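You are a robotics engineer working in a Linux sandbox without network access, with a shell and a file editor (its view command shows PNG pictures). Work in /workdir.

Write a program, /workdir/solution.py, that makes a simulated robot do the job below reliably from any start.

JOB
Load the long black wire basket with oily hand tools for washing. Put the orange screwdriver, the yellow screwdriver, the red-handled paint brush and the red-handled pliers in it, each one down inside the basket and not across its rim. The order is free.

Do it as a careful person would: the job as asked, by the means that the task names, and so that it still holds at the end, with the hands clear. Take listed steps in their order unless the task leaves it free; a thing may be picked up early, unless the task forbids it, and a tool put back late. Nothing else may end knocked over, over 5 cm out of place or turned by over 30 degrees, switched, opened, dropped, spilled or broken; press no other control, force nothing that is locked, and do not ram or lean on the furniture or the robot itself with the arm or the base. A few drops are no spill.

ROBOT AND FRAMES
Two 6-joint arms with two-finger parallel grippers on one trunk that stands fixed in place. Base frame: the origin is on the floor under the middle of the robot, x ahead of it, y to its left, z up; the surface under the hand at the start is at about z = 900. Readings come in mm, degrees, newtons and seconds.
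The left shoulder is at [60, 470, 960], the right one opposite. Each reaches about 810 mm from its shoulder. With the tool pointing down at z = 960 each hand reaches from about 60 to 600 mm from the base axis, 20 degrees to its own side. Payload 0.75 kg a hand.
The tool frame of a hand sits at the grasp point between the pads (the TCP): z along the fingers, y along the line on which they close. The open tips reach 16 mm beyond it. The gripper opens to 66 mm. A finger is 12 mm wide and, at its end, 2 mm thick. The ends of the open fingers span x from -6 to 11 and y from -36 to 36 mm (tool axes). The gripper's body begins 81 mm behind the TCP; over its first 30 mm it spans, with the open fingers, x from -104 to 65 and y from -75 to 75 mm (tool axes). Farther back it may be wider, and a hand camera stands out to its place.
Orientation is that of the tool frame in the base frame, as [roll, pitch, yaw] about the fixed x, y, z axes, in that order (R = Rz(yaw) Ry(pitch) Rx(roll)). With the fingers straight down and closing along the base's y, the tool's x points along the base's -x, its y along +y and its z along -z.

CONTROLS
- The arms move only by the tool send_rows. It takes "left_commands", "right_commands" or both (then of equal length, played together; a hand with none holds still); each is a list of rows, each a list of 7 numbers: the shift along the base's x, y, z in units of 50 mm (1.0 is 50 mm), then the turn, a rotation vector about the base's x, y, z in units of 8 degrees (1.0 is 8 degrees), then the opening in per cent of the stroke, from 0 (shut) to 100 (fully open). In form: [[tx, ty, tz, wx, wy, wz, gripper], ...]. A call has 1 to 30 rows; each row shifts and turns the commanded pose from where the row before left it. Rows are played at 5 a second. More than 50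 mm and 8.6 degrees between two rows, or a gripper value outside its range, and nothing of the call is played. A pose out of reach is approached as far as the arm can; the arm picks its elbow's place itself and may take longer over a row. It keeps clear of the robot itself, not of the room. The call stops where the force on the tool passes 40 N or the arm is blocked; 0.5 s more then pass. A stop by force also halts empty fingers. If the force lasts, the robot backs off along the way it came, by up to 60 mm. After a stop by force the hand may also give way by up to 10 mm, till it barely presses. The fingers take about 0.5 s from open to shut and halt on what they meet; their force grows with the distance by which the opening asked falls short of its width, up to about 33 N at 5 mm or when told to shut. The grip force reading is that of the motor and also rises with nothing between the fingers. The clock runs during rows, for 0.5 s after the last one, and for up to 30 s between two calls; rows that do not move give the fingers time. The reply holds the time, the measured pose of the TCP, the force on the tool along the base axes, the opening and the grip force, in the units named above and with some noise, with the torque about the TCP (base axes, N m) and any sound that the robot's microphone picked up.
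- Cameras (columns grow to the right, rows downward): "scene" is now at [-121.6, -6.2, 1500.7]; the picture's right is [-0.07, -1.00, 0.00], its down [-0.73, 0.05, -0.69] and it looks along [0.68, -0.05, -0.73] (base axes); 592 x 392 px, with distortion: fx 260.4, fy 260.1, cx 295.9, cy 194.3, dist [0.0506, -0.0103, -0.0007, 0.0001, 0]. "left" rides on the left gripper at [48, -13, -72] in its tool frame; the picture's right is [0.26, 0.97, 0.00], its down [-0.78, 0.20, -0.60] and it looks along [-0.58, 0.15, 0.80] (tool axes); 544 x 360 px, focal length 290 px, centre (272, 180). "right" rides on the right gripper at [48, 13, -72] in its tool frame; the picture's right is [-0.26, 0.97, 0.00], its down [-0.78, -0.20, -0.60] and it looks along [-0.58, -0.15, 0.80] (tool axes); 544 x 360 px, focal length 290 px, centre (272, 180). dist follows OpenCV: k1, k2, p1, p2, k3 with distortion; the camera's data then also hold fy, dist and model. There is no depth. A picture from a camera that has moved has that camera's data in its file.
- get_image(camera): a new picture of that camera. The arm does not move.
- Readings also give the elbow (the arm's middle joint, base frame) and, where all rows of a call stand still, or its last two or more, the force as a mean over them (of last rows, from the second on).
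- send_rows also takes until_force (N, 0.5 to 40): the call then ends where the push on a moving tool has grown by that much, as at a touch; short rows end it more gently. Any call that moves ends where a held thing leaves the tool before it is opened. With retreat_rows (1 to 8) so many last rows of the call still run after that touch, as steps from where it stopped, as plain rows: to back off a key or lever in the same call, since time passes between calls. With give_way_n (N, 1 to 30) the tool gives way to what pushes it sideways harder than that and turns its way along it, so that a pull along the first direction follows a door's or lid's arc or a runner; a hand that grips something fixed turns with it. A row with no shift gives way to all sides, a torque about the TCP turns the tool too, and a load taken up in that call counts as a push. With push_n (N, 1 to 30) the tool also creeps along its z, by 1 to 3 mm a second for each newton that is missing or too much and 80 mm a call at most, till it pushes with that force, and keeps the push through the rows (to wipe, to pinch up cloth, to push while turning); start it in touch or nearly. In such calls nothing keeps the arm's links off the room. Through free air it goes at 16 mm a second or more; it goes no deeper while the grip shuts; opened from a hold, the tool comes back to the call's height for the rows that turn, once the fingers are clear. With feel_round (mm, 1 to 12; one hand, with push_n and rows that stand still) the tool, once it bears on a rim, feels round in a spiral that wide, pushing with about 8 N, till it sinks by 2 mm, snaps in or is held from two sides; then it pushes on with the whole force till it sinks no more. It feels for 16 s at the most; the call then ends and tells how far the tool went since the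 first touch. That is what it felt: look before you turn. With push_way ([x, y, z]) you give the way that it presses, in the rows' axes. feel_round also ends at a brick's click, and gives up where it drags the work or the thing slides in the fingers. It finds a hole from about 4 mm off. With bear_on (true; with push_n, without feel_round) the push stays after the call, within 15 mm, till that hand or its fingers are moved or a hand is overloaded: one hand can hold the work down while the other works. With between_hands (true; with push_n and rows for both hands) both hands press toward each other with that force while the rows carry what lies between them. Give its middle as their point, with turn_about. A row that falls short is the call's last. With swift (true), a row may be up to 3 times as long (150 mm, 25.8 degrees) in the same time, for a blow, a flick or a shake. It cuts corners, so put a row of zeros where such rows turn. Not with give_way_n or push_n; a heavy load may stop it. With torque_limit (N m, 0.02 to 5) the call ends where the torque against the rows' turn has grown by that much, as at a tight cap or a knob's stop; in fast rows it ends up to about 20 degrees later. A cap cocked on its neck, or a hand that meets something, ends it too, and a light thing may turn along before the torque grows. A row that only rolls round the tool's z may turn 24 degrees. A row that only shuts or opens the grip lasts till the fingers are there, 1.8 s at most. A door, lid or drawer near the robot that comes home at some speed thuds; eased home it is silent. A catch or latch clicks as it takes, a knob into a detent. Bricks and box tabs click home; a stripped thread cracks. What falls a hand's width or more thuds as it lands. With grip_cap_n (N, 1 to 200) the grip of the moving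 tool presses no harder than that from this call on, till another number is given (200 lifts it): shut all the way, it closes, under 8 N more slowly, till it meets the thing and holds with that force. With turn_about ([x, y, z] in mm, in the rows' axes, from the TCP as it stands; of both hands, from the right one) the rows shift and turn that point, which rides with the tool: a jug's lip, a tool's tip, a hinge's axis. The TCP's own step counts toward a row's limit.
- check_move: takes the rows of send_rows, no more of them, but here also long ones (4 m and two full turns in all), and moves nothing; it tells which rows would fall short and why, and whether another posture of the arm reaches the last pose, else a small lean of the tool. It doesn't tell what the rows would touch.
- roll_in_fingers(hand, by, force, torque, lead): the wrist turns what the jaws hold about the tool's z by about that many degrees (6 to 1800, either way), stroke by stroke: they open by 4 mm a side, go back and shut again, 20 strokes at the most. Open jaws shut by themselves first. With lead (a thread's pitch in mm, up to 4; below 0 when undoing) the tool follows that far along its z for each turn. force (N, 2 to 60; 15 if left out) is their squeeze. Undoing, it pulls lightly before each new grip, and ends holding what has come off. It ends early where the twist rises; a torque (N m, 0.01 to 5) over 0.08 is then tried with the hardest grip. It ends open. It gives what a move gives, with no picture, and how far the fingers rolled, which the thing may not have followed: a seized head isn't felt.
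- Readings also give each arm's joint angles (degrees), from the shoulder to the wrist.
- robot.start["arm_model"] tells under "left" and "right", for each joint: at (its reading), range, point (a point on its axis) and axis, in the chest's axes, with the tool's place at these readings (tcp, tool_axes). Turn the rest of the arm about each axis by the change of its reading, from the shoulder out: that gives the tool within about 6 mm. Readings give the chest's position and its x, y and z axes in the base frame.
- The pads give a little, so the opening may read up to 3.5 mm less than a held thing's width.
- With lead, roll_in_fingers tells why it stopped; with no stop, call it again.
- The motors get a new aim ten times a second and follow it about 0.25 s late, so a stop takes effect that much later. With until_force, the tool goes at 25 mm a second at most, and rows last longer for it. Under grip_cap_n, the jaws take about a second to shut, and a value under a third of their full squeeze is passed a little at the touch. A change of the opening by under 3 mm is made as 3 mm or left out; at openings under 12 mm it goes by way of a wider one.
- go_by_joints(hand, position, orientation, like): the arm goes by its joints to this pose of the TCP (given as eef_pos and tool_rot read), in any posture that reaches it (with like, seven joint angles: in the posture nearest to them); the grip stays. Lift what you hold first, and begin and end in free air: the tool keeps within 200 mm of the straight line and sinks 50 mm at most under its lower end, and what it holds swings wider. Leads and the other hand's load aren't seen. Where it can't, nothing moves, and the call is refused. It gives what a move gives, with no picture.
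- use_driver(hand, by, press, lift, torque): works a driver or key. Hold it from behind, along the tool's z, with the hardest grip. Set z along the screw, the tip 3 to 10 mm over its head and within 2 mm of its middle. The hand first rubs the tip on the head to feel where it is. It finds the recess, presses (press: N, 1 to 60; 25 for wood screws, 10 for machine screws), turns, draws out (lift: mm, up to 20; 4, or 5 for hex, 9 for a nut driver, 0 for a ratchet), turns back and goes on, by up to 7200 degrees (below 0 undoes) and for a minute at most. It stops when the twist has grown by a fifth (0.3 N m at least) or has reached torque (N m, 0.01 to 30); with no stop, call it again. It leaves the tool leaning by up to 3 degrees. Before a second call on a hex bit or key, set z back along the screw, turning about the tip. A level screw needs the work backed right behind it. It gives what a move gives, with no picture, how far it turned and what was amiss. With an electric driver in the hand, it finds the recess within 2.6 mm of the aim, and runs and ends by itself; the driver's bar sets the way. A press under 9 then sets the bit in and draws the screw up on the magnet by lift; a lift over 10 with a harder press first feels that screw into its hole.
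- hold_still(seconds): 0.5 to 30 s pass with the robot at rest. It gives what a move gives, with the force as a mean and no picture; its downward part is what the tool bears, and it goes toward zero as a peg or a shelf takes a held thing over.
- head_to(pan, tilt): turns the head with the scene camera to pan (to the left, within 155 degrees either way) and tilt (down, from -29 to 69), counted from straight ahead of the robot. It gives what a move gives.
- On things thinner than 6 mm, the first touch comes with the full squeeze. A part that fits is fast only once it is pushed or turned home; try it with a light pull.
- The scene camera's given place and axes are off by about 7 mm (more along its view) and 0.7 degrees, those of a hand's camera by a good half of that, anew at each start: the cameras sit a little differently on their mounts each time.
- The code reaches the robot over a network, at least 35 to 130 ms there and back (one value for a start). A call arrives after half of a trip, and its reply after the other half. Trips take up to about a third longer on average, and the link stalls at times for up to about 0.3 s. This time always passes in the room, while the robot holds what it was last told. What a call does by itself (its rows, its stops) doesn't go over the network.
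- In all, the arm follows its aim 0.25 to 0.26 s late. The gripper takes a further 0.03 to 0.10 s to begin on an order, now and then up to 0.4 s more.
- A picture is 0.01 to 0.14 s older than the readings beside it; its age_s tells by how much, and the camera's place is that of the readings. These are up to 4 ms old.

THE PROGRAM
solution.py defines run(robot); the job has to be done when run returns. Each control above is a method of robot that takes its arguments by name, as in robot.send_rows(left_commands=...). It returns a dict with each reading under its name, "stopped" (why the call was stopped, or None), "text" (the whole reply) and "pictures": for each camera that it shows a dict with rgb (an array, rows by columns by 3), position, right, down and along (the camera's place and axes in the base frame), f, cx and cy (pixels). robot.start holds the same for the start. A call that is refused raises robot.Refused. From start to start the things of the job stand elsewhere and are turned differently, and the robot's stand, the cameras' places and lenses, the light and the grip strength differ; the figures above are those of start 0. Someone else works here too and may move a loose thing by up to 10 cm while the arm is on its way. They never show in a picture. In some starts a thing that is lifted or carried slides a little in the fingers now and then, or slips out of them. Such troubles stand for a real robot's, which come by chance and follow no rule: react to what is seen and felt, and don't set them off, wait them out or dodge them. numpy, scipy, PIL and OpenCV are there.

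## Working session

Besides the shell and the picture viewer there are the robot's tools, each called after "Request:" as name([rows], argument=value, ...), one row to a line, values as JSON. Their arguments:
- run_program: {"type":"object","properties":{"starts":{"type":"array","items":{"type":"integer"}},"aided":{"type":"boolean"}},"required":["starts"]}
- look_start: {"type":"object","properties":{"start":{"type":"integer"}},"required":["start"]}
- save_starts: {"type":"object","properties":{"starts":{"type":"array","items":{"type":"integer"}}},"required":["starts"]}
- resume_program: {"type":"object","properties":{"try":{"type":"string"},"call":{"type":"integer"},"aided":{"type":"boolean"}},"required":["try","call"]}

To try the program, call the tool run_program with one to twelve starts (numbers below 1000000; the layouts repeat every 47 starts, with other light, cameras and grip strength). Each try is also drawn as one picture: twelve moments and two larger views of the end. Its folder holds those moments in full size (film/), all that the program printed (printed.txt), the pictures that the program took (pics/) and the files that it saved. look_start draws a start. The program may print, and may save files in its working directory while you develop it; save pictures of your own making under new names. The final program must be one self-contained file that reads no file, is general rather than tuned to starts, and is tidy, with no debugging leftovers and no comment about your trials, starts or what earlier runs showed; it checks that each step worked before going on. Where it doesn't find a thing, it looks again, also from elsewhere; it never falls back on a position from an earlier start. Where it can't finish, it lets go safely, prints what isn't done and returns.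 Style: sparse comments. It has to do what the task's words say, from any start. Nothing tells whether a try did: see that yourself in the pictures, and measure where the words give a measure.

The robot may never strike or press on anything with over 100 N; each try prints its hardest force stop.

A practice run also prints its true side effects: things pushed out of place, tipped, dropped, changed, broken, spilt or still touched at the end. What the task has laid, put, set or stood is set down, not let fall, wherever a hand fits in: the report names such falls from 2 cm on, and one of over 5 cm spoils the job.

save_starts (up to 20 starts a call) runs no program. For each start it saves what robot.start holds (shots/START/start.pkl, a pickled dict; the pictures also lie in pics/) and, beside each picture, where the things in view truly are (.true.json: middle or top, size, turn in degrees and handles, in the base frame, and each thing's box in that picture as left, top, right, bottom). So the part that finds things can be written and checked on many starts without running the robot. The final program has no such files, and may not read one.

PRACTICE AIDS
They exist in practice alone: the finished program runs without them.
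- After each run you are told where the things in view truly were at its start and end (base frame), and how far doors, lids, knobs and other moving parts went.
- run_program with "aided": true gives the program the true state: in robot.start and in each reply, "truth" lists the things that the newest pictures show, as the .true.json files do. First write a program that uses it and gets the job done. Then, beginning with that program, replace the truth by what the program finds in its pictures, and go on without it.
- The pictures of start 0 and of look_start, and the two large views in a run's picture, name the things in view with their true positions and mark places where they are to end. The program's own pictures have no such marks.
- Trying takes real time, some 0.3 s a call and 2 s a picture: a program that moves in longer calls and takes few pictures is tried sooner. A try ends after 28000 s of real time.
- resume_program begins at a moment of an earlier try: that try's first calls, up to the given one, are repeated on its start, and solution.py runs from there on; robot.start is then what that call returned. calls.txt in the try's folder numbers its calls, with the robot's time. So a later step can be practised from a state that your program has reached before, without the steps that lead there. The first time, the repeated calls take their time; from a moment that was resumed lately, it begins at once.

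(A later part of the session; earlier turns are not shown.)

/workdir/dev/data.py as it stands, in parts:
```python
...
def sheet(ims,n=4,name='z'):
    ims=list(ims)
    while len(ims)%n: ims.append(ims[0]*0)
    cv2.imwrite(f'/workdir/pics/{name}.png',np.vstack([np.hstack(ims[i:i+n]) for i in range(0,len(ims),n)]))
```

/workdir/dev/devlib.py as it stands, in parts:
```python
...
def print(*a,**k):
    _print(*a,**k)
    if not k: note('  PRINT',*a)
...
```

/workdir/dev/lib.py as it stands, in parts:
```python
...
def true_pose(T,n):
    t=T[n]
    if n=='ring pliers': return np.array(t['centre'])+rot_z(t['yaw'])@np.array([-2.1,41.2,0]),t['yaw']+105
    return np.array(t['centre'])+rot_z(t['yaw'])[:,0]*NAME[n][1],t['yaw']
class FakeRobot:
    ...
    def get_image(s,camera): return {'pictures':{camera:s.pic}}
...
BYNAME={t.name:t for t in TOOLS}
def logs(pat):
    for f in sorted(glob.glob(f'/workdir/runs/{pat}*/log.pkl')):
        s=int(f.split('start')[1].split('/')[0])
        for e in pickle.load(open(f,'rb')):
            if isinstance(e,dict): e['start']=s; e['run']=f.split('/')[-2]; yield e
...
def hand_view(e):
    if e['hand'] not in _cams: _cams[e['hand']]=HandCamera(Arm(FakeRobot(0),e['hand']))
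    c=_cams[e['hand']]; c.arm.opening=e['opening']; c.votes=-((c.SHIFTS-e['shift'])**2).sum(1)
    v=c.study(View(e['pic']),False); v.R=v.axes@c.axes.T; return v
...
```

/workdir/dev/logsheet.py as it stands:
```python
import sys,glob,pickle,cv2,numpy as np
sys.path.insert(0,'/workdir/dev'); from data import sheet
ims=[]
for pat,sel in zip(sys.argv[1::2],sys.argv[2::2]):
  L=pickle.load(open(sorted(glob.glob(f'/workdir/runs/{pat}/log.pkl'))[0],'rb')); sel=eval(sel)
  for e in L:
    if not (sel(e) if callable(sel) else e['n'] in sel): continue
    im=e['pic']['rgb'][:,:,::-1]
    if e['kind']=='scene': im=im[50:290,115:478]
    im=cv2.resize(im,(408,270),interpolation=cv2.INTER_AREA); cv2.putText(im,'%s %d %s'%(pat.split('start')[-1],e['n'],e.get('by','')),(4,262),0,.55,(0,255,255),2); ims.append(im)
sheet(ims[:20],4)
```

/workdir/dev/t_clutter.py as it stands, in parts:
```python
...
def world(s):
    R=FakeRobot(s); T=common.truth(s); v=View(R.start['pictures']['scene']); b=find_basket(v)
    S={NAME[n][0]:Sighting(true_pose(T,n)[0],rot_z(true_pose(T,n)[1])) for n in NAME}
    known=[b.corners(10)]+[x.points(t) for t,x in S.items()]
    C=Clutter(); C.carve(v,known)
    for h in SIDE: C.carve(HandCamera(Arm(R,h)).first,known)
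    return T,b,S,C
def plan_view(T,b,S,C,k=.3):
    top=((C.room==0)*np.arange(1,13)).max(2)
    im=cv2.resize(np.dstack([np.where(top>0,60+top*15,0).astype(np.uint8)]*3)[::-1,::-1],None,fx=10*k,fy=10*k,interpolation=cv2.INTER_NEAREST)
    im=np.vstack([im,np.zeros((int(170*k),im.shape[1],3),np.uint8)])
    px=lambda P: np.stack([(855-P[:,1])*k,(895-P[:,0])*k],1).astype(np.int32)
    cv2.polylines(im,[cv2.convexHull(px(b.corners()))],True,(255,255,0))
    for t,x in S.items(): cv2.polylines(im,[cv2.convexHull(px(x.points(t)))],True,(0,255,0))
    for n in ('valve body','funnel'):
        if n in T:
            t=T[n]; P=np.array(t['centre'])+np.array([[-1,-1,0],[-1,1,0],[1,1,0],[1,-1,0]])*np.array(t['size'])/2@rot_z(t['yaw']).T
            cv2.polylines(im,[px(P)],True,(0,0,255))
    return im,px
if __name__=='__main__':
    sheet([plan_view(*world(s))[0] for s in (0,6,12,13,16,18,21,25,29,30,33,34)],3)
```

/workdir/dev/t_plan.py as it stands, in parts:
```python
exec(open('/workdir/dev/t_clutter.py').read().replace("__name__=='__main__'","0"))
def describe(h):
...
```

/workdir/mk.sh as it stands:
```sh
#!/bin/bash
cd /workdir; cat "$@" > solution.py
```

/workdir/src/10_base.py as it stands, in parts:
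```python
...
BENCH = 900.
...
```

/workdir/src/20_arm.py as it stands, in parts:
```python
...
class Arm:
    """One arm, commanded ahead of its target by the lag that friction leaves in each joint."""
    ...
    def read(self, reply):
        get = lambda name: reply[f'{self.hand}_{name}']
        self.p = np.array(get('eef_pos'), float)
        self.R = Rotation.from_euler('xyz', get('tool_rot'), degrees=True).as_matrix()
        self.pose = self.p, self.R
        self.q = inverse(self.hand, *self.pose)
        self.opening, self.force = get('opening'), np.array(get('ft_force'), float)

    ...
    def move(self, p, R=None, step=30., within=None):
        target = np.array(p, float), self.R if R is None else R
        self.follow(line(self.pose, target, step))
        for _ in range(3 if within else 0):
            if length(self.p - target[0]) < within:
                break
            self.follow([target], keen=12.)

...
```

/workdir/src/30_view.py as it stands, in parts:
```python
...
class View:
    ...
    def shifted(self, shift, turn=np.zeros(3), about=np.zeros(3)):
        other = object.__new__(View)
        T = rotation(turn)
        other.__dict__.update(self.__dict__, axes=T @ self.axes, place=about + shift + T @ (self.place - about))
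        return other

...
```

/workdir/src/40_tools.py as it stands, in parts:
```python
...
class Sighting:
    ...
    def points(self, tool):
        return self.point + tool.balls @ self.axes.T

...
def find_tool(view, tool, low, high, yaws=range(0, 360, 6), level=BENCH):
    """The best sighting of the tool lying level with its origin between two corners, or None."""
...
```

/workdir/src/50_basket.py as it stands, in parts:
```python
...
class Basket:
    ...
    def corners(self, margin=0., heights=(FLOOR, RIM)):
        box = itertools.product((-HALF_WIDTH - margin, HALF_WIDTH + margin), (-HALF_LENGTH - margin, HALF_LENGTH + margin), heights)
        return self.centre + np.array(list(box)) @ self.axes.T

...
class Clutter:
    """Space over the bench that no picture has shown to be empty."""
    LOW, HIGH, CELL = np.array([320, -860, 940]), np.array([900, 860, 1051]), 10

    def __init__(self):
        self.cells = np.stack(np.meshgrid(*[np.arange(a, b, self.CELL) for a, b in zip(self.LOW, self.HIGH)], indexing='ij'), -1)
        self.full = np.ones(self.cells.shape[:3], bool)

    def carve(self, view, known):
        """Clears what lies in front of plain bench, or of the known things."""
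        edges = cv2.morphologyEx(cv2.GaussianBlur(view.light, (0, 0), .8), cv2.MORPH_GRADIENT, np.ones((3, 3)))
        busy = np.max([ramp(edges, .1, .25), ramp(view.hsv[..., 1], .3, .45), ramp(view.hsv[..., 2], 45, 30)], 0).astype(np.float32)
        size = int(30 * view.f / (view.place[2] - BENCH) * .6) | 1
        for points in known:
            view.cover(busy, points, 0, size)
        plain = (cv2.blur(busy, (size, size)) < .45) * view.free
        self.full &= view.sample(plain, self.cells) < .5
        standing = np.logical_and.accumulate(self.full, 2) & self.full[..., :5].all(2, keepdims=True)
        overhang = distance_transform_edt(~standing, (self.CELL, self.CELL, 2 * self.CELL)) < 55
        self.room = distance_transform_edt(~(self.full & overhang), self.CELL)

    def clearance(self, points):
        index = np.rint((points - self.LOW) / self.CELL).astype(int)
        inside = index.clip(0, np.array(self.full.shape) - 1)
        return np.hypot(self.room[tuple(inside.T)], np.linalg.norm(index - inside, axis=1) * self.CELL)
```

```bash
cd /workdir && grep -v -e ' sight ' -e check_hold runs/014_start47/notes.txt | cut -c1-210 | head -90
```

```text
  3 BASKET B([443. -68.] -0.3 0.59) None
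  6   13s fit_to_basket [-0.4  8.4 -2.1 -1.6 -0.5 -0.7] [295.  261.7 215.2 191.3 102.4  63.2   0.   47.9] 
  6   13s inspect  offset [-0.4  8.4  0. ] contents [0, 0, 0, 0]
  8   21s locate S([260.   6. 917.] 96 seen 1.00 m 0.51 f 0.53 st 0 sc 1.05) orange screwdriver T([261.0, 33.0, 920.0] yaw 96 tilt 3 z [896.0, 944.0])
  8   21s plan_pick H(right ora t-22 l0 +) S([260.   6. 917.] 96 seen 1.00 m 0.51 f 0.53 st 0 sc 1.05)
 35   54s touch_down - p[268.  -8. 919.] op 49.1 F[-4. -9.  2.] exp 915
 40   60s grasp S([267.  -4. 915.] 95 seen 0.94 m 0.85 f 0.75 st 0 sc 1.33) p[ 273.  -74. 1084.] op 27.3 F[ -0.   0. -10.]
 41   60s find_in_hand S([ 274.  -72. 1081.] 95 seen 0.52 m 0.83 f 0.00 st 0 sc 0.38) op 27.3 p[ 274.  -74. 1084.] T([271.0, -33.0, 1078.0] yaw 95 tilt 3 z [1055.0, 1101.0])
 44   63s find_in_hand S([ 445. -266. 1121.] 90 seen 0.54 m 0.68 f 0.00 st 0 sc 0.28) op 27.3 p[ 444. -266. 1124.] T([444.0, -231.0, 1106.0] yaw 89 tilt 20 z [1046.0, 1165.0])
 44   63s fit_to_basket [-0.2  3.2 -4.6 -2.1  0.1 -1.1] [74.2 17.4  0.   0.  29.8  0.  23.3  0. ] 
 50   67s find_in_hand S([ 444. -271. 1129.] 90 seen 0.56 m 0.68 f 0.00 st 1 sc 0.29) op 27.3 p[ 443. -271. 1133.] T([443.0, -236.0, 1115.0] yaw 90 tilt 17 z [1060.0, 1170.0])
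 50   67s fit_to_basket [-0.   2.8 -4.9 -2.  -0.1 -0.9] [66.5 18.1  0.   0.  25.1  0.  23.   0. ] 
 53   70s find_in_hand S([ 445. -202. 1073.] 90 seen 0.55 m 0.66 f 0.00 st 0 sc 0.27) op 27.3 p[ 445. -203. 1076.] T([445.0, -166.0, 1059.0] yaw 89 tilt 17 z [1004.0, 1114.0])
 53   70s fit_to_basket [-2.3  2.8 -5.  -1.6 -1.4 -0.6] [143.2  75.   28.2  51.7   0.    0.    0.    0. ] 
 60   81s put_in - D(c141 [ 442. -267. 1128.]->[ 443. -117. 1004.] z[  0.   0. -10.]) T([446.0, -81.0, 924.0] yaw 90 tilt 3 z [900.0, 948.0])
 65   94s fit_to_basket [ 2.6  0.6 -0.9 -1.9  0.4 -0.7] [265.3 272.8 216.6 187.  119.8  60.5   0.   49. ] 
 65   94s inspect  offset [0.9 8.7 0. ] contents [3492, 1660, 0, 1728]
 65   94s on_rim - 
 65   94s locate - orange screwdriver T([446.0, -81.0, 924.0] yaw 90 tilt 3 z [900.0, 948.0])
 67  100s locate S([425. 238. 909.] 90 seen 1.00 m 0.70 f 0.63 st 0 sc 1.12) paint brush T([426.0, 271.0, 908.0] yaw 91 tilt 0 z [900.0, 917.0])
 67  100s plan_pick H(left pai t-33 l-14 -) S([425. 238. 909.] 90 seen 1.00 m 0.70 f 0.63 st 0 sc 1.12)
 95  128s touch_down - p[419. 240. 914.] op 42.9 F[-6.  2. -1.] exp 917
101  132s touch_down - p[425. 235. 913.] op 31.2 F[-6.  3.  1.] exp 902
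   STOP call 104 stopped in row 6 (left hand): the held thing left the tool; the commanded pose is now the measured one
  PRINT paint brush: stopped in row 6 (left hand): the held thing left the tool; the commanded pose is now the measured one
112  154s fit_to_basket [-1.4  0.7 -3.9 -1.6 -1.3 -0.4] [288.9 240.  218.1 188.1 118.1  61.8   0.   48.9] 
112  154s inspect  offset [0.4 8.9 0. ] contents [3506, 1687, 0, 1754]
112  154s on_rim - 
112  154s locate S([439. 258. 909.] 88 seen 1.00 m 0.67 f 0.61 st 0 sc 1.09) paint brush T([442.0, 289.0, 908.0] yaw 88 tilt 0 z [900.0, 917.0])
112  154s plan_pick H(left pai t22 l14 +) S([439. 258. 909.] 88 seen 1.00 m 0.67 f 0.61 st 0 sc 1.09)
139  190s touch_down - p[434. 251. 919.] op 43.3 F[-13.   8.  -1.] exp 920
145  194s touch_down - p[436. 249. 918.] op 31.2 F[-0.  2.  8.] exp 908
   STOP call 148 stopped in row 5 (left hand): the held thing left the tool; the commanded pose is now the measured one
  PRINT paint brush: stopped in row 5 (left hand): the held thing left the tool; the commanded pose is now the measured one
157  218s fit_to_basket [ 1.1  1.2 -0.5 -2.   0.4 -0.7] [300.4 250.1 214.9 189.3 122.8  58.8   0.   47.2] 
157  218s inspect  offset [0.8 9.3 0. ] contents [3493, 1695, 0, 1767]
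157  218s on_rim - 
157  218s locate S([449. 258. 909.] 91 seen 1.00 m 0.66 f 0.60 st 0 sc 1.06) paint brush T([449.0, 291.0, 908.0] yaw 91 tilt 0 z [900.0, 917.0])
157  218s plan_pick H(left pai t44 l14 +) S([449. 258. 909.] 91 seen 1.00 m 0.66 f 0.60 st 0 sc 1.06)
163  234s plan_pick H(left pai t-33 l0 -) S([420. 300. 906.] 88 seen 0.52 m 0.99 f 0.41 st 1 sc 0.94)
168  248s plan_pick H(left pai t-33 l-14 -) S([442. 272. 907.] 90 seen 0.70 m 0.97 f 0.61 st 0 sc 1.27)
195  273s touch_down - p[442. 261. 914.] op 43.3 F[-10.   2.   5.] exp 916
200  277s touch_down - p[445. 260. 912.] op 31.6 F[3. 2. 9.] exp 900
   STOP call 203 stopped in row 10 (left hand): the held thing left the tool; the commanded pose is now the measured one
  PRINT paint brush: stopped in row 10 (left hand): the held thing left the tool; the commanded pose is now the measured one
211  297s fit_to_basket [ 0.4  1.2 -1.2 -2.   0.3 -0.5] [295.  239.2 218.  186.4 119.1  61.1   0.   48.7] 
211  297s inspect  offset [0.9 9.7 0. ] contents [3439, 1757, 0, 1816]
211  297s on_rim - 
211  297s locate S([432. 293. 909.] 77 seen 1.00 m 0.75 f 0.69 st 0 sc 1.24) paint brush T([441.0, 323.0, 908.0] yaw 76 tilt 0 z [900.0, 917.0])
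211  297s plan_pick H(left pai t33 l0 +) S([432. 293. 909.] 77 seen 1.00 m 0.75 f 0.69 st 0 sc 1.24)
239  334s touch_down - p[425. 290. 911.] op 43.3 F[-1.  2.  9.] exp 911
243  339s grasp S([424. 286. 901.] 73 seen 1.00 m 0.92 f 0.50 st 5 sc 1.13) p[ 457.  390. 1067.] op 22.6 F[-16.  -2.  -8.]
244  339s find_in_hand S([ 456.  385. 1058.] 71 seen 0.57 m 0.71 f 0.00 st 1 sc 0.31) op 22.6 p[ 457.  389. 1068.] T([472.0, 423.0, 1065.0] yaw 73 tilt 2 z [1054.0, 1076.0])
247  344s find_in_hand S([ 443.  -33. 1146.] 85 seen 0.58 m 0.74 f 0.00 st 3 sc 0.32) op 22.2 p[ 445.  -22. 1154.] T([451.0, 9.0, 1135.0] yaw 91 tilt 33 z [1067.0, 1204.0])
247  344s fit_to_basket [ 0.  0. -4.  0.  0.  0.] [0. 0. 0. 0. 0. 0. 0. 0.] 
253  348s find_in_hand S([ 441.  -34. 1150.] 87 seen 0.56 m 0.73 f 0.00 st 1 sc 0.32) op 22.2 p[ 441.  -23. 1158.] T([447.0, 9.0, 1139.0] yaw 91 tilt 33 z [1071.0, 1208.0])
253  348s fit_to_basket [ 0.  0. -4.  0.  0.  0.] [0. 0. 0. 0. 0. 0. 0. 0.] 
259  353s find_in_hand S([ 440.  -59. 1109.] 85 seen 0.56 m 0.73 f 0.00 st 2 sc 0.31) op 22.2 p[ 441.  -50. 1117.] T([449.0, -19.0, 1097.0] yaw 91 tilt 35 z [1026.0, 1168.0])
259  353s fit_to_basket [ 0.  0. -4.  0.  0.  0.] [0. 0. 0. 0. 0. 0. 0. 0.] 
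269  365s put_in - D(c194 [ 442.  -22. 1152.]->[ 442.  -81. 1053.] z[-0. -9. -5.]) T([451.0, -53.0, 932.0] yaw 90 tilt 11 z [903.0, 960.0])
275  381s fit_to_basket [-1.2 -1.5 -2.6 -1.6 -0.6 -0.5] [278.6 235.2 193.2 178.8 121.8  67.9   0.   48.8] 
275  381s inspect  offset [0.5 9.2 0. ] contents [2075, 5311, 0, 5383]
275  381s on_rim - 
275  381s locate - paint brush T([451.0, -53.0, 932.0] yaw 90 tilt 11 z [903.0, 960.0])
277  387s locate S([ 321. -348.  912.] -100 seen 1.00 m 0.81 f 0.69 st 0 sc 1.15) yellow screwdriver T([323.0, -393.0, 913.0] yaw -100 tilt 2 z [898.0, 929.0])
277  387s plan_pick H(right yel t-22 l-10 +) S([ 321. -348.  912.] -100 seen 1.00 m 0.81 f 0.69 st 0 sc 1.15)
299  413s touch_down - p[ 324. -350.  918.] op 41.3 F[-1.  3. 13.] exp 917
304  417s touch_down - p[ 325. -352.  917.] op 29.6 F[ 4.  7. 11.] exp 905
307  422s grasp S([ 323. -357.  908.] -103 seen 1.00 m 0.89 f 0.78 st 1 sc 1.55) p[ 312. -282. 1076.] op 16.8 F[ -9. -11.  -9.]
308  422s find_in_hand S([ 312. -287. 1068.] -103 seen 0.46 m 0.98 f 0.00 st 0 sc 0.46) op 16.8 p[ 312. -282. 1076.] T([308.0, -324.0, 1073.0] yaw -101 tilt 10 z [1058.0, 1089.0])
312  430s find_in_hand S([ 457. -302. 1142.] 89 seen 0.47 m 0.96 f 0.00 st 0 sc 0.45) op 16.8 p[ 456. -302. 1152.] T([457.0, -266.0, 1125.0] yaw 90 tilt 34 z [1060.0, 1191.0])
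312  430s fit_to_basket [ 0.  0. -4.  0.  0.  0.] [0. 0. 0. 0. 0. 0. 0. 0.] 
316  433s find_in_hand S([ 455. -304. 1147.] 90 seen 0.47 m 0.96 f 0.00 st 0 sc 0.45) op 16.8 p[ 453. -304. 1157.] T([454.0, -267.0, 1130.0] yaw 90 tilt 34 z [1064.0, 1196.0])
316  433s fit_to_basket [ 0.  0. -4.  0.  0.  0.] [0. 0. 0. 0. 0. 0. 0. 0.] 
322  438s find_in_hand S([ 457. -224. 1082.] 89 seen 0.47 m 0.92 f 0.00 st 0 sc 0.42) op 16.8 p[ 456. -224. 1093.] T([457.0, -187.0, 1066.0] yaw 90 tilt 34 z [1002.0, 1131.0])
322  438s fit_to_basket [-2.4 -1.7 -3.2 -0.8 -1.4  0.4] [168.2  80.   70.5   0.    0.    0.   44.4   0. ] 
329  450s put_in - D(c118 [ 453. -303. 1152.]->[ 453. -128. 1006.] z[  2.  -1. -10.]) T([483.0, -65.0, 914.0] yaw 83 tilt 90 z [904.0, 924.0])
334  463s fit_to_basket [-2.  -1.1 -5.6 -1.4 -2.  -0.5] [246.7 247.5 185.1 171.8 118.   72.    0.   49.4] 
334  463s inspect  offset [-0.1  8.8  0. ] contents [1607, 5311, 1536, 5383]
334  463s on_rim - 
334  463s locate - yellow screwdriver T([483.0, -65.0, 914.0] yaw 83 tilt 90 z [904.0, 924.0])
336  470s locate S([ 544. -435.  907.] -160 seen 1.00 m 0.68 f 0.44 st 0 sc 1.03) pliers T([599.0, -441.0, 906.0] yaw 94 tilt 0 z [899.0, 914.0])
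336  470s plan_pick H(right pli t-0 l5 -) S([ 544. -435.  907.] -160 seen 1.00 m 0.68 f 0.44 st 0 sc 1.03)
361  497s touch_down - p[ 594. -400.  928.] op 33.5 F[-22.  -4.  -6.] exp 915
368  502s touch_down - p[ 598. -400.  922.] op 21.4 F[-21.  -3.  -6.] exp 917
   STOP call 369 stopped in row 2 (right hand): the held thing left the tool; the commanded pose is now the measured one
  PRINT pliers: stopped in row 2 (right hand): the held thing left the tool; the commanded pose is now the measured one
374  514s locate S([ 544. -434.  907.] -165 seen 1.00 m 0.81 f 0.58 st 0 sc 1.28) pliers T([600.0, -444.0, 906.0] yaw 88 tilt 0 z [899.0, 914.0])
374  514s plan_pick H(right pli t-0 l-5 +) S([ 544. -434.  907.] -165 seen 1.00 m 0.81 f 0.58 st 0 sc 1.28)
408  547s touch_down - p[ 601. -397.  919.] op 33.9 F[-28.  -4.  -4.] exp 919
```

```bash
cd /workdir && grep -v -e check_hold runs/014_start12/notes.txt | cut -c1-210 | sed -n '1,22p;88,125p'
```

```text
  3 BASKET B([465. -26.] 0.9 0.56) None
  6   14s fit_to_basket [24.3  2.2 -6.4 -1.5 -2.7  0.9] [123.5 188.1  88.5 162.5 109.7  57.2   0.   40.6] 
  6   14s inspect  offset [24.3  2.2  0. ] contents [0, 0, 0, 0]
  8   23s locate S([263.  43. 917.] -59 seen 1.00 m 0.64 f 0.57 st 0 sc 1.04) orange screwdriver T([292.0, 17.0, 920.0] yaw -60 tilt 3 z [896.0, 944.0])
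  8   23s plan_pick H(right ora t-0 l15 -) S([263.  43. 917.] -59 seen 1.00 m 0.64 f 0.57 st 0 sc 1.04)
 13   39s sight S([263.  43. 919.] -59 seen 0.70 m 0.97 f 0.70 st 0 sc 1.56) 
 19   45s sight S([268.  43. 919.] -60 seen 0.60 m 0.97 f 0.57 st 1 sc 1.38) 
 23   49s sight S([272.  42. 917.] -61 seen 0.54 m 0.98 f 0.51 st 1 sc 1.32) 
 25   50s sight S([275.  40. 916.] -61 seen 0.57 m 0.96 f 0.48 st 1 sc 1.27) 
 33   58s touch_down - p[275.  39. 923.] op 49.4 F[0. 8. 8.] exp 922
 34   58s sight S([277.  40. 917.] -61 seen 0.57 m 0.79 f 0.41 st 1 sc 1.07) 
 38   62s touch_down - p[275.  37. 921.] op 37.2 F[1. 3. 8.] exp 909
   STOP call 41 stopped in row 10 (right hand): the held thing left the tool; the commanded pose is now the measured one
  PRINT orange screwdriver: stopped in row 10 (right hand): the held thing left the tool; the commanded pose is now the measured one
 50   89s fit_to_basket [ 2.4 -0.7 -4.2 -1.8 -1.6  0.9] [221.5 209.6 135.3 174.9 122.8  55.6   0.   41.6] 
 50   89s inspect  offset [25.5  1.8  0. ] contents [0, 0, 0, 0]
 50   89s on_rim - 
 50   89s locate S([259.   9. 917.] -69 seen 1.00 m 0.66 f 0.55 st 0 sc 1.17) orange screwdriver T([282.0, -18.0, 920.0] yaw -70 tilt 3 z [896.0, 944.0])
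 50   89s plan_pick H(right ora t11 l0 +) S([259.   9. 917.] -69 seen 1.00 m 0.66 f 0.55 st 0 sc 1.17)
 54   97s sight S([260.  16. 921.] -69 seen 1.00 m 0.88 f 0.82 st 1 sc 1.68) 
 59  103s sight S([265.  10. 921.] -70 seen 0.94 m 0.97 f 0.85 st 1 sc 1.55) 
 64  107s sight S([269.   7. 921.] -70 seen 0.90 m 0.98 f 0.87 st 2 sc 1.55) 
278  391s touch_down - p[ 718. -376.  918.] op 41.0 F[-29.  -5.  -3.] exp 920
279  391s sight S([ 717. -385.  908.] -171 seen 0.54 m 0.58 f 0.29 st 0 sc 0.46) 
282  397s grasp S([ 717. -376.  909.] -179 seen 0.58 m 0.97 f 0.36 st 1 sc 1.00) p[ 616. -380. 1074.] op 15.6 F[22.  4.  4.]
283  397s find_in_hand S([ 623. -380. 1062.] -179 seen 0.10 m 0.00 f 0.00 st 0 sc -0.09) op 15.6 p[ 616. -380. 1073.] T([649.0, -387.0, 1024.0] yaw 85 tilt 57 z [926.0, 1121.0])
284  397s plan_relay S([ 571. -246.  907.] -119 seen 0.00 m 0.00 f 0.00 st 0 sc 0.00) 
296  414s touch_down - p[ 568. -250.  925.] op 16.0 F[7. 0. 3.] exp 929
  PRINT pliers: it is not in the fingers as it was taken
304  433s fit_to_basket [-0.9 -0.  -6.3 -1.6 -2.1  0.8] [156.8 216.1 115.8 179.3 111.8  54.4   0.   36. ] 
304  433s inspect  offset [23.7  1.4  0. ] contents [714, 4890, 2044, 4960]
304  433s on_rim - 
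307  437s search S([ 565. -230.  905.] -114 seen 1.00 m 0.87 f 0.64 st 0 sc 1.43) 
307  437s locate S([ 565. -230.  905.] -114 seen 1.00 m 0.87 f 0.64 st 0 sc 1.43) pliers T([598.0, -204.0, 906.0] yaw 137 tilt 0 z [899.0, 914.0])
307  437s plan_pick H(right pli t22 l5 +) S([ 565. -230.  905.] -114 seen 1.00 m 0.87 f 0.64 st 0 sc 1.43)
311  443s sight S([ 568. -231.  907.] -114 seen 1.00 m 0.93 f 0.70 st 0 sc 1.50) 
317  450s sight S([ 568. -238.  909.] -115 seen 0.85 m 0.98 f 0.71 st 0 sc 1.41) 
322  454s sight - 
  PRINT pliers: it is no longer under the hand
328  472s fit_to_basket [-0.4 -0.3 -4.3 -1.7 -1.7  0.7] [169.5 210.4 110.3 171.1 112.7  55.7   0.   36.4] 
328  472s inspect  offset [23.6  1.3  0. ] contents [664, 4972, 2054, 5030]
328  472s on_rim - 
328  472s locate S([ 680. -201.  907.] -79 seen 0.50 m 0.53 f 0.07 st 0 sc 0.35) pliers T([672.0, -153.0, 906.0] yaw 169 tilt 0 z [899.0, 914.0])
328  472s plan_pick - S([ 680. -201.  907.] -79 seen 0.50 m 0.53 f 0.07 st 0 sc 0.35)
  PRINT pliers: it is out of reach
333  489s fit_to_basket [-0.2 -0.8 -4.  -1.8 -1.6  0.7] [168.5 209.3 119.1 177.1 105.7  54.3   0.   32.4] 
333  489s inspect  offset [23.5  1.   0. ] contents [676, 4795, 2066, 4858]
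333  489s on_rim - 
333  489s locate S([ 681. -200.  907.] -78 seen 0.50 m 0.52 f 0.06 st 0 sc 0.34) pliers T([672.0, -153.0, 906.0] yaw 169 tilt 0 z [899.0, 914.0])
333  489s plan_pick - S([ 681. -200.  907.] -78 seen 0.50 m 0.52 f 0.06 st 0 sc 0.34)
  PRINT pliers: it is out of reach
338  505s fit_to_basket [ 0.6 -0.4 -3.8 -1.8 -1.3  0.6] [162.8 205.7 118.  174.4 111.   55.8   0.   35.3] 
338  505s inspect  offset [23.7  0.9  0. ] contents [585, 4858, 2032, 4920]
338  505s on_rim - 
338  505s locate S([ 681. -200.  907.] -79 seen 0.50 m 0.53 f 0.07 st 0 sc 0.34) pliers T([672.0, -153.0, 906.0] yaw 169 tilt 0 z [899.0, 914.0])
338  505s plan_pick - S([ 681. -200.  907.] -79 seen 0.50 m 0.53 f 0.07 st 0 sc 0.34)
  PRINT pliers: it is out of reach
343  521s fit_to_basket [ 0.3  0.1 -3.7 -1.8 -1.4  0.7] [170.5 205.4 127.6 170.1 106.5  55.5   0.   36.5] 
343  521s inspect  offset [23.8  0.9  0. ] contents [706, 4844, 2061, 4913]
343  521s on_rim - 
```

```bash
cd /workdir && python3 dev/logsheet.py 014_start47 '(96,140,196,240,244,362,409,65,275)' 014_start12 '(34,279,283)'; grep -n -e touch_down -e STOP -e 'grasp' -e plan_pick -e find_in_hand runs/014_start12/notes.txt | cut -c1-200 | sed -n '5,32p'; sed -n '100,106p;146,149p;200,204p' runs/014_start47/calls.txt | cut -c1-250
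```

```text
19: 50   89s plan_pick H(right ora t11 l0 +) S([259.   9. 917.] -69 seen 1.00 m 0.66 f 0.55 st 0 sc 1.17)
24: 81  122s touch_down - p[268.  10. 921.] op 49.8 F[ 5.  9. 11.] exp 921
26: 86  128s grasp S([270.   6. 920.] -71 seen 0.96 m 0.91 f 0.84 st 1 sc 1.50) p[ 280.  -14. 1078.] op 25.5 F[-13. -23. -15.]
27: 87  128s find_in_hand S([ 281.  -14. 1078.] -72 seen 0.64 m 0.75 f 0.00 st 1 sc 0.36) op 25.5 p[ 281.  -14. 1078.] T([293.0, -40.0, 1075.0] yaw -72 tilt 3 z [1051.0, 1099.0])
29: 91  138s find_in_hand S([ 447. -140. 1133.] 88 seen 0.59 m 0.81 f 0.00 st 1 sc 0.39) op 25.1 p[ 447. -139. 1134.] T([447.0, -113.0, 1148.0] yaw 91 tilt 45 z [1044.0, 1252.0])
32: 97  142s find_in_hand S([ 443. -153. 1147.] 87 seen 0.56 m 0.84 f 0.00 st 3 sc 0.39) op 25.1 p[ 441. -148. 1147.] T([441.0, -123.0, 1161.0] yaw 92 tilt 48 z [1054.0, 1268.0])
35:103  148s find_in_hand S([ 445. -119. 1096.] 89 seen 0.56 m 0.81 f 0.00 st 2 sc 0.38) op 25.1 p[ 444. -116. 1097.] T([442.0, -91.0, 1112.0] yaw 93 tilt 49 z [1003.0, 1220.0])
44:120  184s plan_pick H(left pai t-11 l0 -) S([328. 373. 909.] 121 seen 1.00 m 0.64 f 0.39 st 0 sc 0.82)
49:145  214s touch_down - p[339. 374. 916.] op 43.3 F[ 7.  1. 13.] exp 917
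51:149  220s grasp S([342. 369. 909.] 123 seen 0.74 m 1.00 f 0.77 st 0 sc 1.48) p[ 321.  401. 1074.] op 22.0 F[ 2. -2. -7.]
52:150  220s find_in_hand S([ 320.  401. 1064.] 120 seen 0.38 m 0.99 f 0.00 st 1 sc 0.42) op 22.0 p[ 320.  400. 1075.] T([307.0, 427.0, 1068.0] yaw 117 tilt 0 z [1059.0, 1077.0])
54:153  225s find_in_hand S([ 443.   -3. 1158.] 90 seen 0.34 m 1.00 f 0.00 st 1 sc 0.40) op 21.7 p[ 441.    5. 1166.] T([444.0, 21.0, 1142.0] yaw 86 tilt 45 z [1056.0, 1228.0])
57:159  229s find_in_hand S([ 441.   -4. 1162.] 89 seen 0.35 m 1.00 f 0.00 st 1 sc 0.41) op 21.7 p[ 439.    4. 1170.] T([443.0, 20.0, 1146.0] yaw 85 tilt 45 z [1060.0, 1232.0])
60:162  231s find_in_hand S([ 440.  -36. 1111.] 89 seen 0.34 m 1.00 f 0.00 st 1 sc 0.40) op 21.7 p[ 438.  -28. 1119.] T([443.0, -12.0, 1095.0] yaw 85 tilt 46 z [1008.0, 1181.0])
69:177  267s plan_pick H(right yel t-11 l-10 -) S([ 341. -437.  912.] 90 seen 1.00 m 0.80 f 0.67 st 0 sc 1.12)
74:206  301s touch_down - p[ 339. -419.  918.] op 41.4 F[ 1.  3. 10.] exp 918
76:211  304s touch_down - p[ 338. -420.  917.] op 29.6 F[ 2.  2. 12.] exp 906
77:214  310s grasp S([ 342. -423.  909.] 83 seen 0.60 m 0.93 f 0.53 st 1 sc 1.19) p[ 320. -381. 1074.] op 16.0 F[-0. -2. -9.]
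78:215  310s find_in_hand S([ 320. -386. 1068.] 82 seen 0.36 m 0.94 f 0.00 st 0 sc 0.38) op 16.0 p[ 320. -381. 1075.] T([328.0, -348.0, 1073.0] yaw 84 tilt 12 z [1057.0, 1089.0])
80:218  313s find_in_hand S([ 464. -140. 1103.] 89 seen 0.36 m 0.95 f 0.00 st 0 sc 0.39) op 16.0 p[ 463. -141. 1111.] T([465.0, -107.0, 1122.0] yaw 91 tilt 35 z [1054.0, 1191.0])
83:224  318s find_in_hand S([ 454. -147. 1125.] 92 seen 0.33 m 0.93 f 0.00 st 0 sc 0.36) op 16.0 p[ 454. -148. 1133.] T([454.0, -113.0, 1143.0] yaw 94 tilt 33 z [1078.0, 1208.0])
86:230  323s find_in_hand S([ 454. -118. 1072.] 91 seen 0.34 m 0.92 f 0.00 st 0 sc 0.36) op 16.0 p[ 453. -118. 1081.] T([453.0, -84.0, 1092.0] yaw 95 tilt 35 z [1023.0, 1160.0])
95:248  360s plan_pick H(right pli t33 l0 +) S([ 734. -376.  907.] -180 seen 1.00 m 0.84 f 0.59 st 0 sc 1.37)
100:278  391s touch_down - p[ 718. -376.  918.] op 41.0 F[-29.  -5.  -3.] exp 920
102:282  397s grasp S([ 717. -376.  909.] -179 seen 0.58 m 0.97 f 0.36 st 1 sc 1.00) p[ 616. -380. 1074.] op 15.6 F[22.  4.  4.]
103:283  397s find_in_hand S([ 623. -380. 1062.] -179 seen 0.10 m 0.00 f 0.00 st 0 sc -0.09) op 15.6 p[ 616. -380. 1073.] T([649.0, -387.0, 1024.0] yaw 85 tilt 57 z [926.0, 1121.0])
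105:296  414s touch_down - p[ 568. -250.  925.] op 16.0 F[7. 0. 3.] exp 929
112:307  437s plan_pick H(right pli t22 l5 +) S([ 565. -230.  905.] -114 seen 1.00 m 0.87 f 0.64 st 0 sc 1.43)
100 131.7 s send_rows
101 132.5 s send_rows
102 133.6 s send_rows
103 134.6 s send_rows
104 136.9 s send_rows
105 138.0 s send_rows
106 139.2 s send_rows
146 195.2 s send_rows
147 196.2 s send_rows
148 198.2 s send_rows
149 199.3 s send_rows
200 276.7 s send_rows
201 277.8 s send_rows
202 278.8 s send_rows
203 281.8 s send_rows
204 282.9 s send_rows
```

View /workdir/pics/z.png

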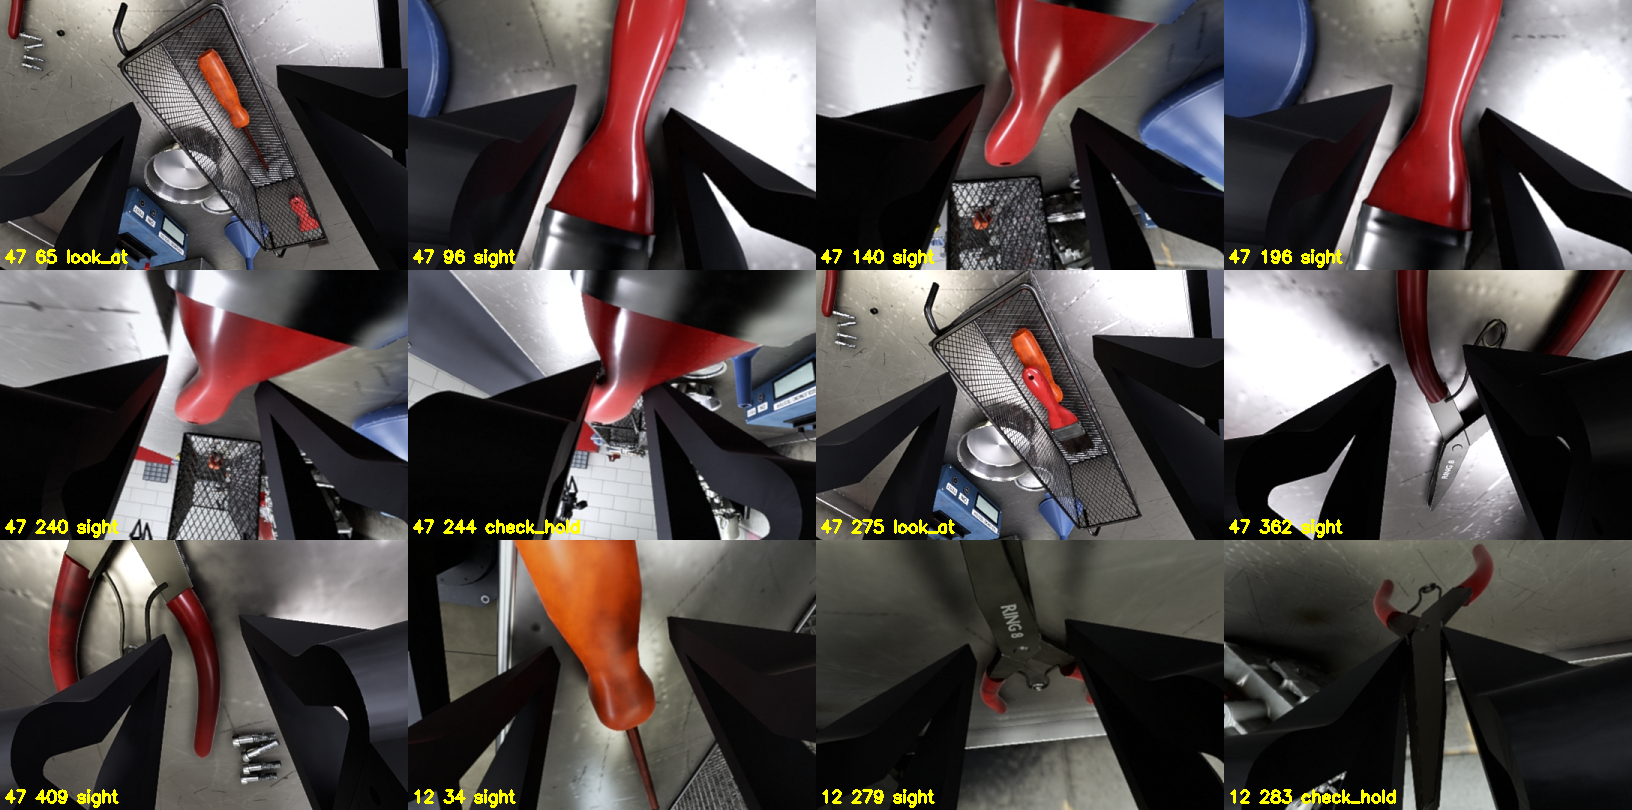

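```bash
cd /workdir && cat > dev/e_slip.py <<'E'


def run(robot):
    arm = Arm(robot, 'left'); arm.grip = 0.
    np.set_printoptions(precision=1, suppress=True)
    def show(tag):
        r = robot.get_image(camera='left')
        t = [t for t in r.get('truth', []) if t['name'] == 'paint brush']
        print(tag, arm.p, arm.opening, t and (t[0]['centre'], t[0]['tilt'], t[0]['foot_top_z']))
    print(robot.start['left_grip_force'], robot.start['left_opening'])
    show('shut')
    p, R = arm.pose
    try:
        for h in (6, 12, 18, 25, 25, 25, 40, 60, 60):
            arm.move(p + R[:, 2] * h / R[2, 2], R, step=4); show(h)
    except Trouble as t:
        print(t); show('after')
E
./mk.sh src/10_base.py src/20_arm.py dev/e_slip.py
```

```text
(no output)
```

Request:
resume_program(try="014_start47", call=103, aided=true)

```text
start 47: the program ran to its end; ended at 140 s after 9 calls; force stops 0; side effects: none; picture: runs/015_start47/film.png
truly, at the start (base frame, mm): orange screwdriver middle [261.0, 33.0, 920.0], turned 96.0 degrees; yellow screwdriver middle [323.0, -393.0, 913.0], turned -100.0 degrees; paint brush middle [426.0, 271.0, 908.0], turned 91.0 degrees; ring pliers middle [599.0, -441.0, 906.0], turned 94.0 degrees; hex key middle [404.0, -434.0, 902.0], turned -175.0 degrees; shift solenoid middle [472.0, -660.0, 1011.0], turned -158.0 degrees; shift solenoid middle [486.0, -692.0, 1011.0], turned -158.0 degrees; shift solenoid middle [496.0, -720.0, 1011.0], turned -158.0 degrees; valve body middle [454.0, -775.0, 1010.0], turned -158.0 degrees; clutch drum middle [421.0, -759.0, 940.0], turned -90.0 degrees; pliers handle middle [609.0, -393.0, 906.0], turned to -0.0 degrees (shut 0.0, open 24.0); shift solenoid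 middle [518.0, -782.0, 1011.0], turned -158.0 degrees; funnel middle [580.0, 240.0, 962.0], turned -90.0 degrees
truly, at the end (base frame, mm): orange screwdriver middle [446.0, -81.0, 924.0], turned 90.0 degrees; yellow screwdriver middle [323.0, -393.0, 913.0], turned -100.0 degrees; paint brush middle [440.0, 284.0, 908.0], turned 80.0 degrees; ring pliers middle [599.0, -441.0, 906.0], turned 94.0 degrees; funnel middle [580.0, 240.0, 962.0], turned -90.0 degrees; servo cover middle [580.0, 100.0, 906.0], turned -90.0 degrees; steel parts dish middle [590.0, -30.0, 921.0], turned -90.0 degrees; mesh basket middle [445.0, -80.0, 972.0], turned -90.0 degrees; shift solenoid middle [472.0, -660.0, 1011.0], turned -158.0 degrees; bath heat key middle [756.0, 360.0, 945.0], slid to -0.0 (shut 0.0, open 2.0); shift solenoid middle [486.0, -692.0, 1011.0], turned -158.0 degrees; bath start key middle [756.0, 400.0, 945.0], slid to -0.0 (shut 0.0, open 2.0); valve body middle [454.0, -775.0, 1010.0], turned -158.0 degrees; clutch drum middle [421.0, -759.0, 940.0], turned -90.0 degrees; shift solenoid middle [496.0, -720.0, 1011.0], turned -158.0 degrees; shift solenoid middle [506.0, -751.0, 1011.0], turned -158.0 degrees
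truly, parts that move: pliers handle turns from 0 (shut) to 24 (open) degrees: -0 at the start, -0 to -0 on the way, -0 at the end; bath heat key slides from 0 (shut) to 2 (open) mm: -0 at the start, -0 to -0 on the way, -0 at the end; bath start key slides from 0 (shut) to 2 (open) mm: -0 at the start, -0 to -0 on the way, -0 at the end
33.5 21.8
shut [424.8 234.5 913.4] 21.8 ([431.0, 270.0, 909.0], 1, [899.0, 918.0])
6 [423.8 239.8 919.1] 21.8 ([430.0, 275.0, 915.0], 1, [906.0, 924.0])
12 [422.7 242.4 925.5] 21.4 ([430.0, 277.0, 916.0], 7, [894.0, 939.0])
18 [420.2 245.8 932.9] 21.4 ([427.0, 280.0, 922.0], 10, [894.0, 949.0])
stopped in row 3 (left hand): the held thing left the tool; the commanded pose is now the measured one
after [419.1 251.2 939.4] 0.0 ([440.0, 284.0, 908.0], 0, [900.0, 917.0])
```

```bash
cd /workdir && sed -e "s/'left'/'right'/g; s/left_/right_/g; s/paint brush/orange screwdriver/; s/(6, 12, 18, 25, 25, 25, 40, 60, 60)/(8, 20, 40, 70, 100, 130, 150, 150, 150)/; s/step=4/step=10/" dev/e_slip.py > /tmp/e.py; ./mk.sh src/10_base.py src/20_arm.py /tmp/e.py
```

```text
(no output)
```

Request:
resume_program(try="014_start12", call=40, aided=true)

```text
start 12: the program ran to its end; ended at 70 s after 9 calls; force stops 0; side effects: none; picture: runs/016_start12/film.png
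truly, at the start (base frame, mm): orange screwdriver middle [292.0, 17.0, 920.0], turned -60.0 degrees; yellow screwdriver middle [351.0, -386.0, 913.0], turned 85.0 degrees; paint brush middle [325.0, 400.0, 908.0], turned 120.0 degrees; ring pliers middle [762.0, -379.0, 906.0], turned 73.0 degrees; shift solenoid middle [472.0, -610.0, 1011.0], turned -158.0 degrees; hex key middle [404.0, -384.0, 902.0], turned -175.0 degrees; shift solenoid middle [486.0, -642.0, 1011.0], turned -158.0 degrees; shift solenoid middle [496.0, -670.0, 1011.0], turned -158.0 degrees; valve body middle [454.0, -725.0, 1010.0], turned -158.0 degrees; shift solenoid middle [506.0, -701.0, 1011.0], turned -158.0 degrees; clutch drum middle [421.0, -709.0, 940.0], turned -90.0 degrees; shift solenoid middle [518.0, -732.0, 1011.0], turned -158.0 degrees; funnel middle [580.0, 290.0, 962.0], turned -90.0 degrees
truly, at the end (base frame, mm): orange screwdriver middle [305.0, -5.0, 920.0], turned -66.0 degrees; paint brush middle [325.0, 400.0, 908.0], turned 120.0 degrees; ring pliers middle [762.0, -379.0, 906.0], turned 73.0 degrees; mesh basket middle [445.0, -30.0, 972.0], turned -90.0 degrees; steel parts dish middle [590.0, 20.0, 921.0], turned -90.0 degrees; servo cover middle [580.0, 150.0, 906.0], turned -90.0 degrees; funnel middle [580.0, 290.0, 962.0], turned -90.0 degrees
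truly, parts that move: pliers handle turns from 0 (shut) to 24 (open) degrees: -0 at the start, -0 to -0 on the way, -0 at the end
22.7 26.2
shut [274.4  37.6 920.6] 26.2 ([291.0, 18.0, 922.0], 10, [897.0, 947.0])
8 [272.1  36.  921. ] 26.2 ([289.0, 16.0, 922.0], 10, [896.0, 948.0])
20 [270.1  35.1 940.2] 26.2 ([287.0, 15.0, 943.0], 10, [917.0, 969.0])
40 [265.7  32.9 961.5] 26.2 ([283.0, 13.0, 963.0], 10, [938.0, 987.0])
stopped in row 4 (right hand): the held thing left the tool; the commanded pose is now the measured one
after [257.   29.2 995.4] 0.0 ([305.0, -5.0, 920.0], 3, [896.0, 944.0])
```

```bash
cd /workdir && cat > dev/t_carve.py <<'E'
exec(open('/workdir/dev/t_clutter.py').read().replace("__name__=='__main__'","0"))
ims=[]
for pat in sys.argv[1:]:
    L=list(logs(pat)); s=L[0]['start']%47; T,b,S,C=world(s); ims.append(plan_view(T,b,S,C)[0])
    seen=set()
    for e in L:
        if e['kind']!='hand' or e['by']!='sight' or e['pose'][0][2]<1050 or e['hold'][0] in seen: continue
        tool=BYNAME[e['hold'][0]]; seen.add(tool.name); v=hand_view(e)
        g,yaw=true_pose(e['truth'],tool.name.replace('pliers','ring pliers')); f=find_tool(v,tool,g[:2]-60,g[:2]+60)
        v=v.shifted((g-f.point)*[1,1,0])
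        C.carve(v,[b.corners(10)]+[x.points(t) for t,x in S.items() if t is tool or t.name not in seen])
    ims.append(plan_view(T,b,S,C)[0])
sheet(ims,2)
E
python3 dev/t_carve.py 014_start47 013_start12 013_start13 013_start25
```

```text
(no output)
```

View /workdir/pics/z.png

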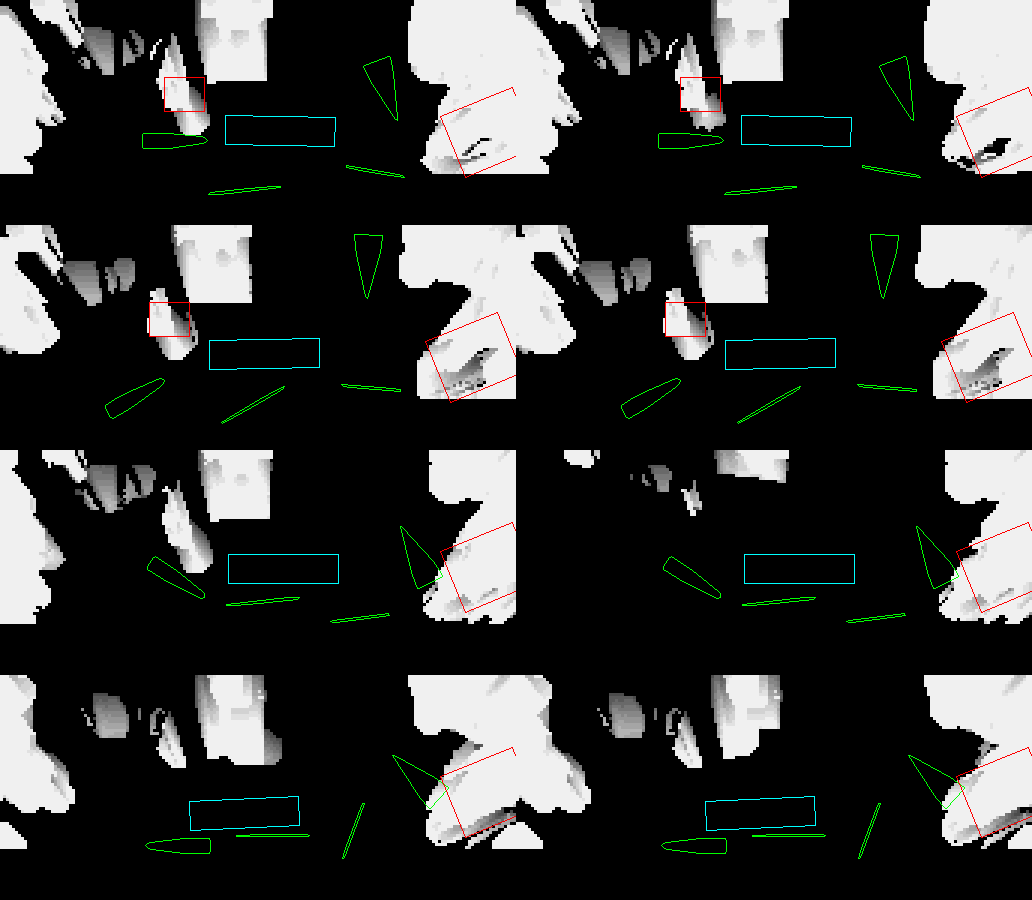

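```bash
cd /workdir && cat > dev/ed.py <<'E'
def edit(p,*pairs):
    p='/workdir/'+p; s=open(p).read()
    for a,b in pairs:
        assert a in s,(p,a)
        s=s.replace(a,b)
    open(p,'w').write(s)
E
python3 - <<'E'
import sys; sys.path.insert(0,'/workdir/dev'); from ed import edit
edit('src/50_basket.py',('np.array([320, -860, 940])','np.array([320, -860, 910])'),('self.full[..., :5].all(2','self.full[..., :8].all(2'),
('self.room = distance_transform_edt(~(self.full & overhang), self.CELL)','self.room = distance_transform_edt(~(self.full & overhang & (self.cells[..., 2] > BENCH + 35)), self.CELL)'))
edit('dev/t_clutter.py',('np.arange(1,13)','(np.arange(1,16)-3)'))
E
python3 dev/t_clutter.py
```

```text
(no output)
```

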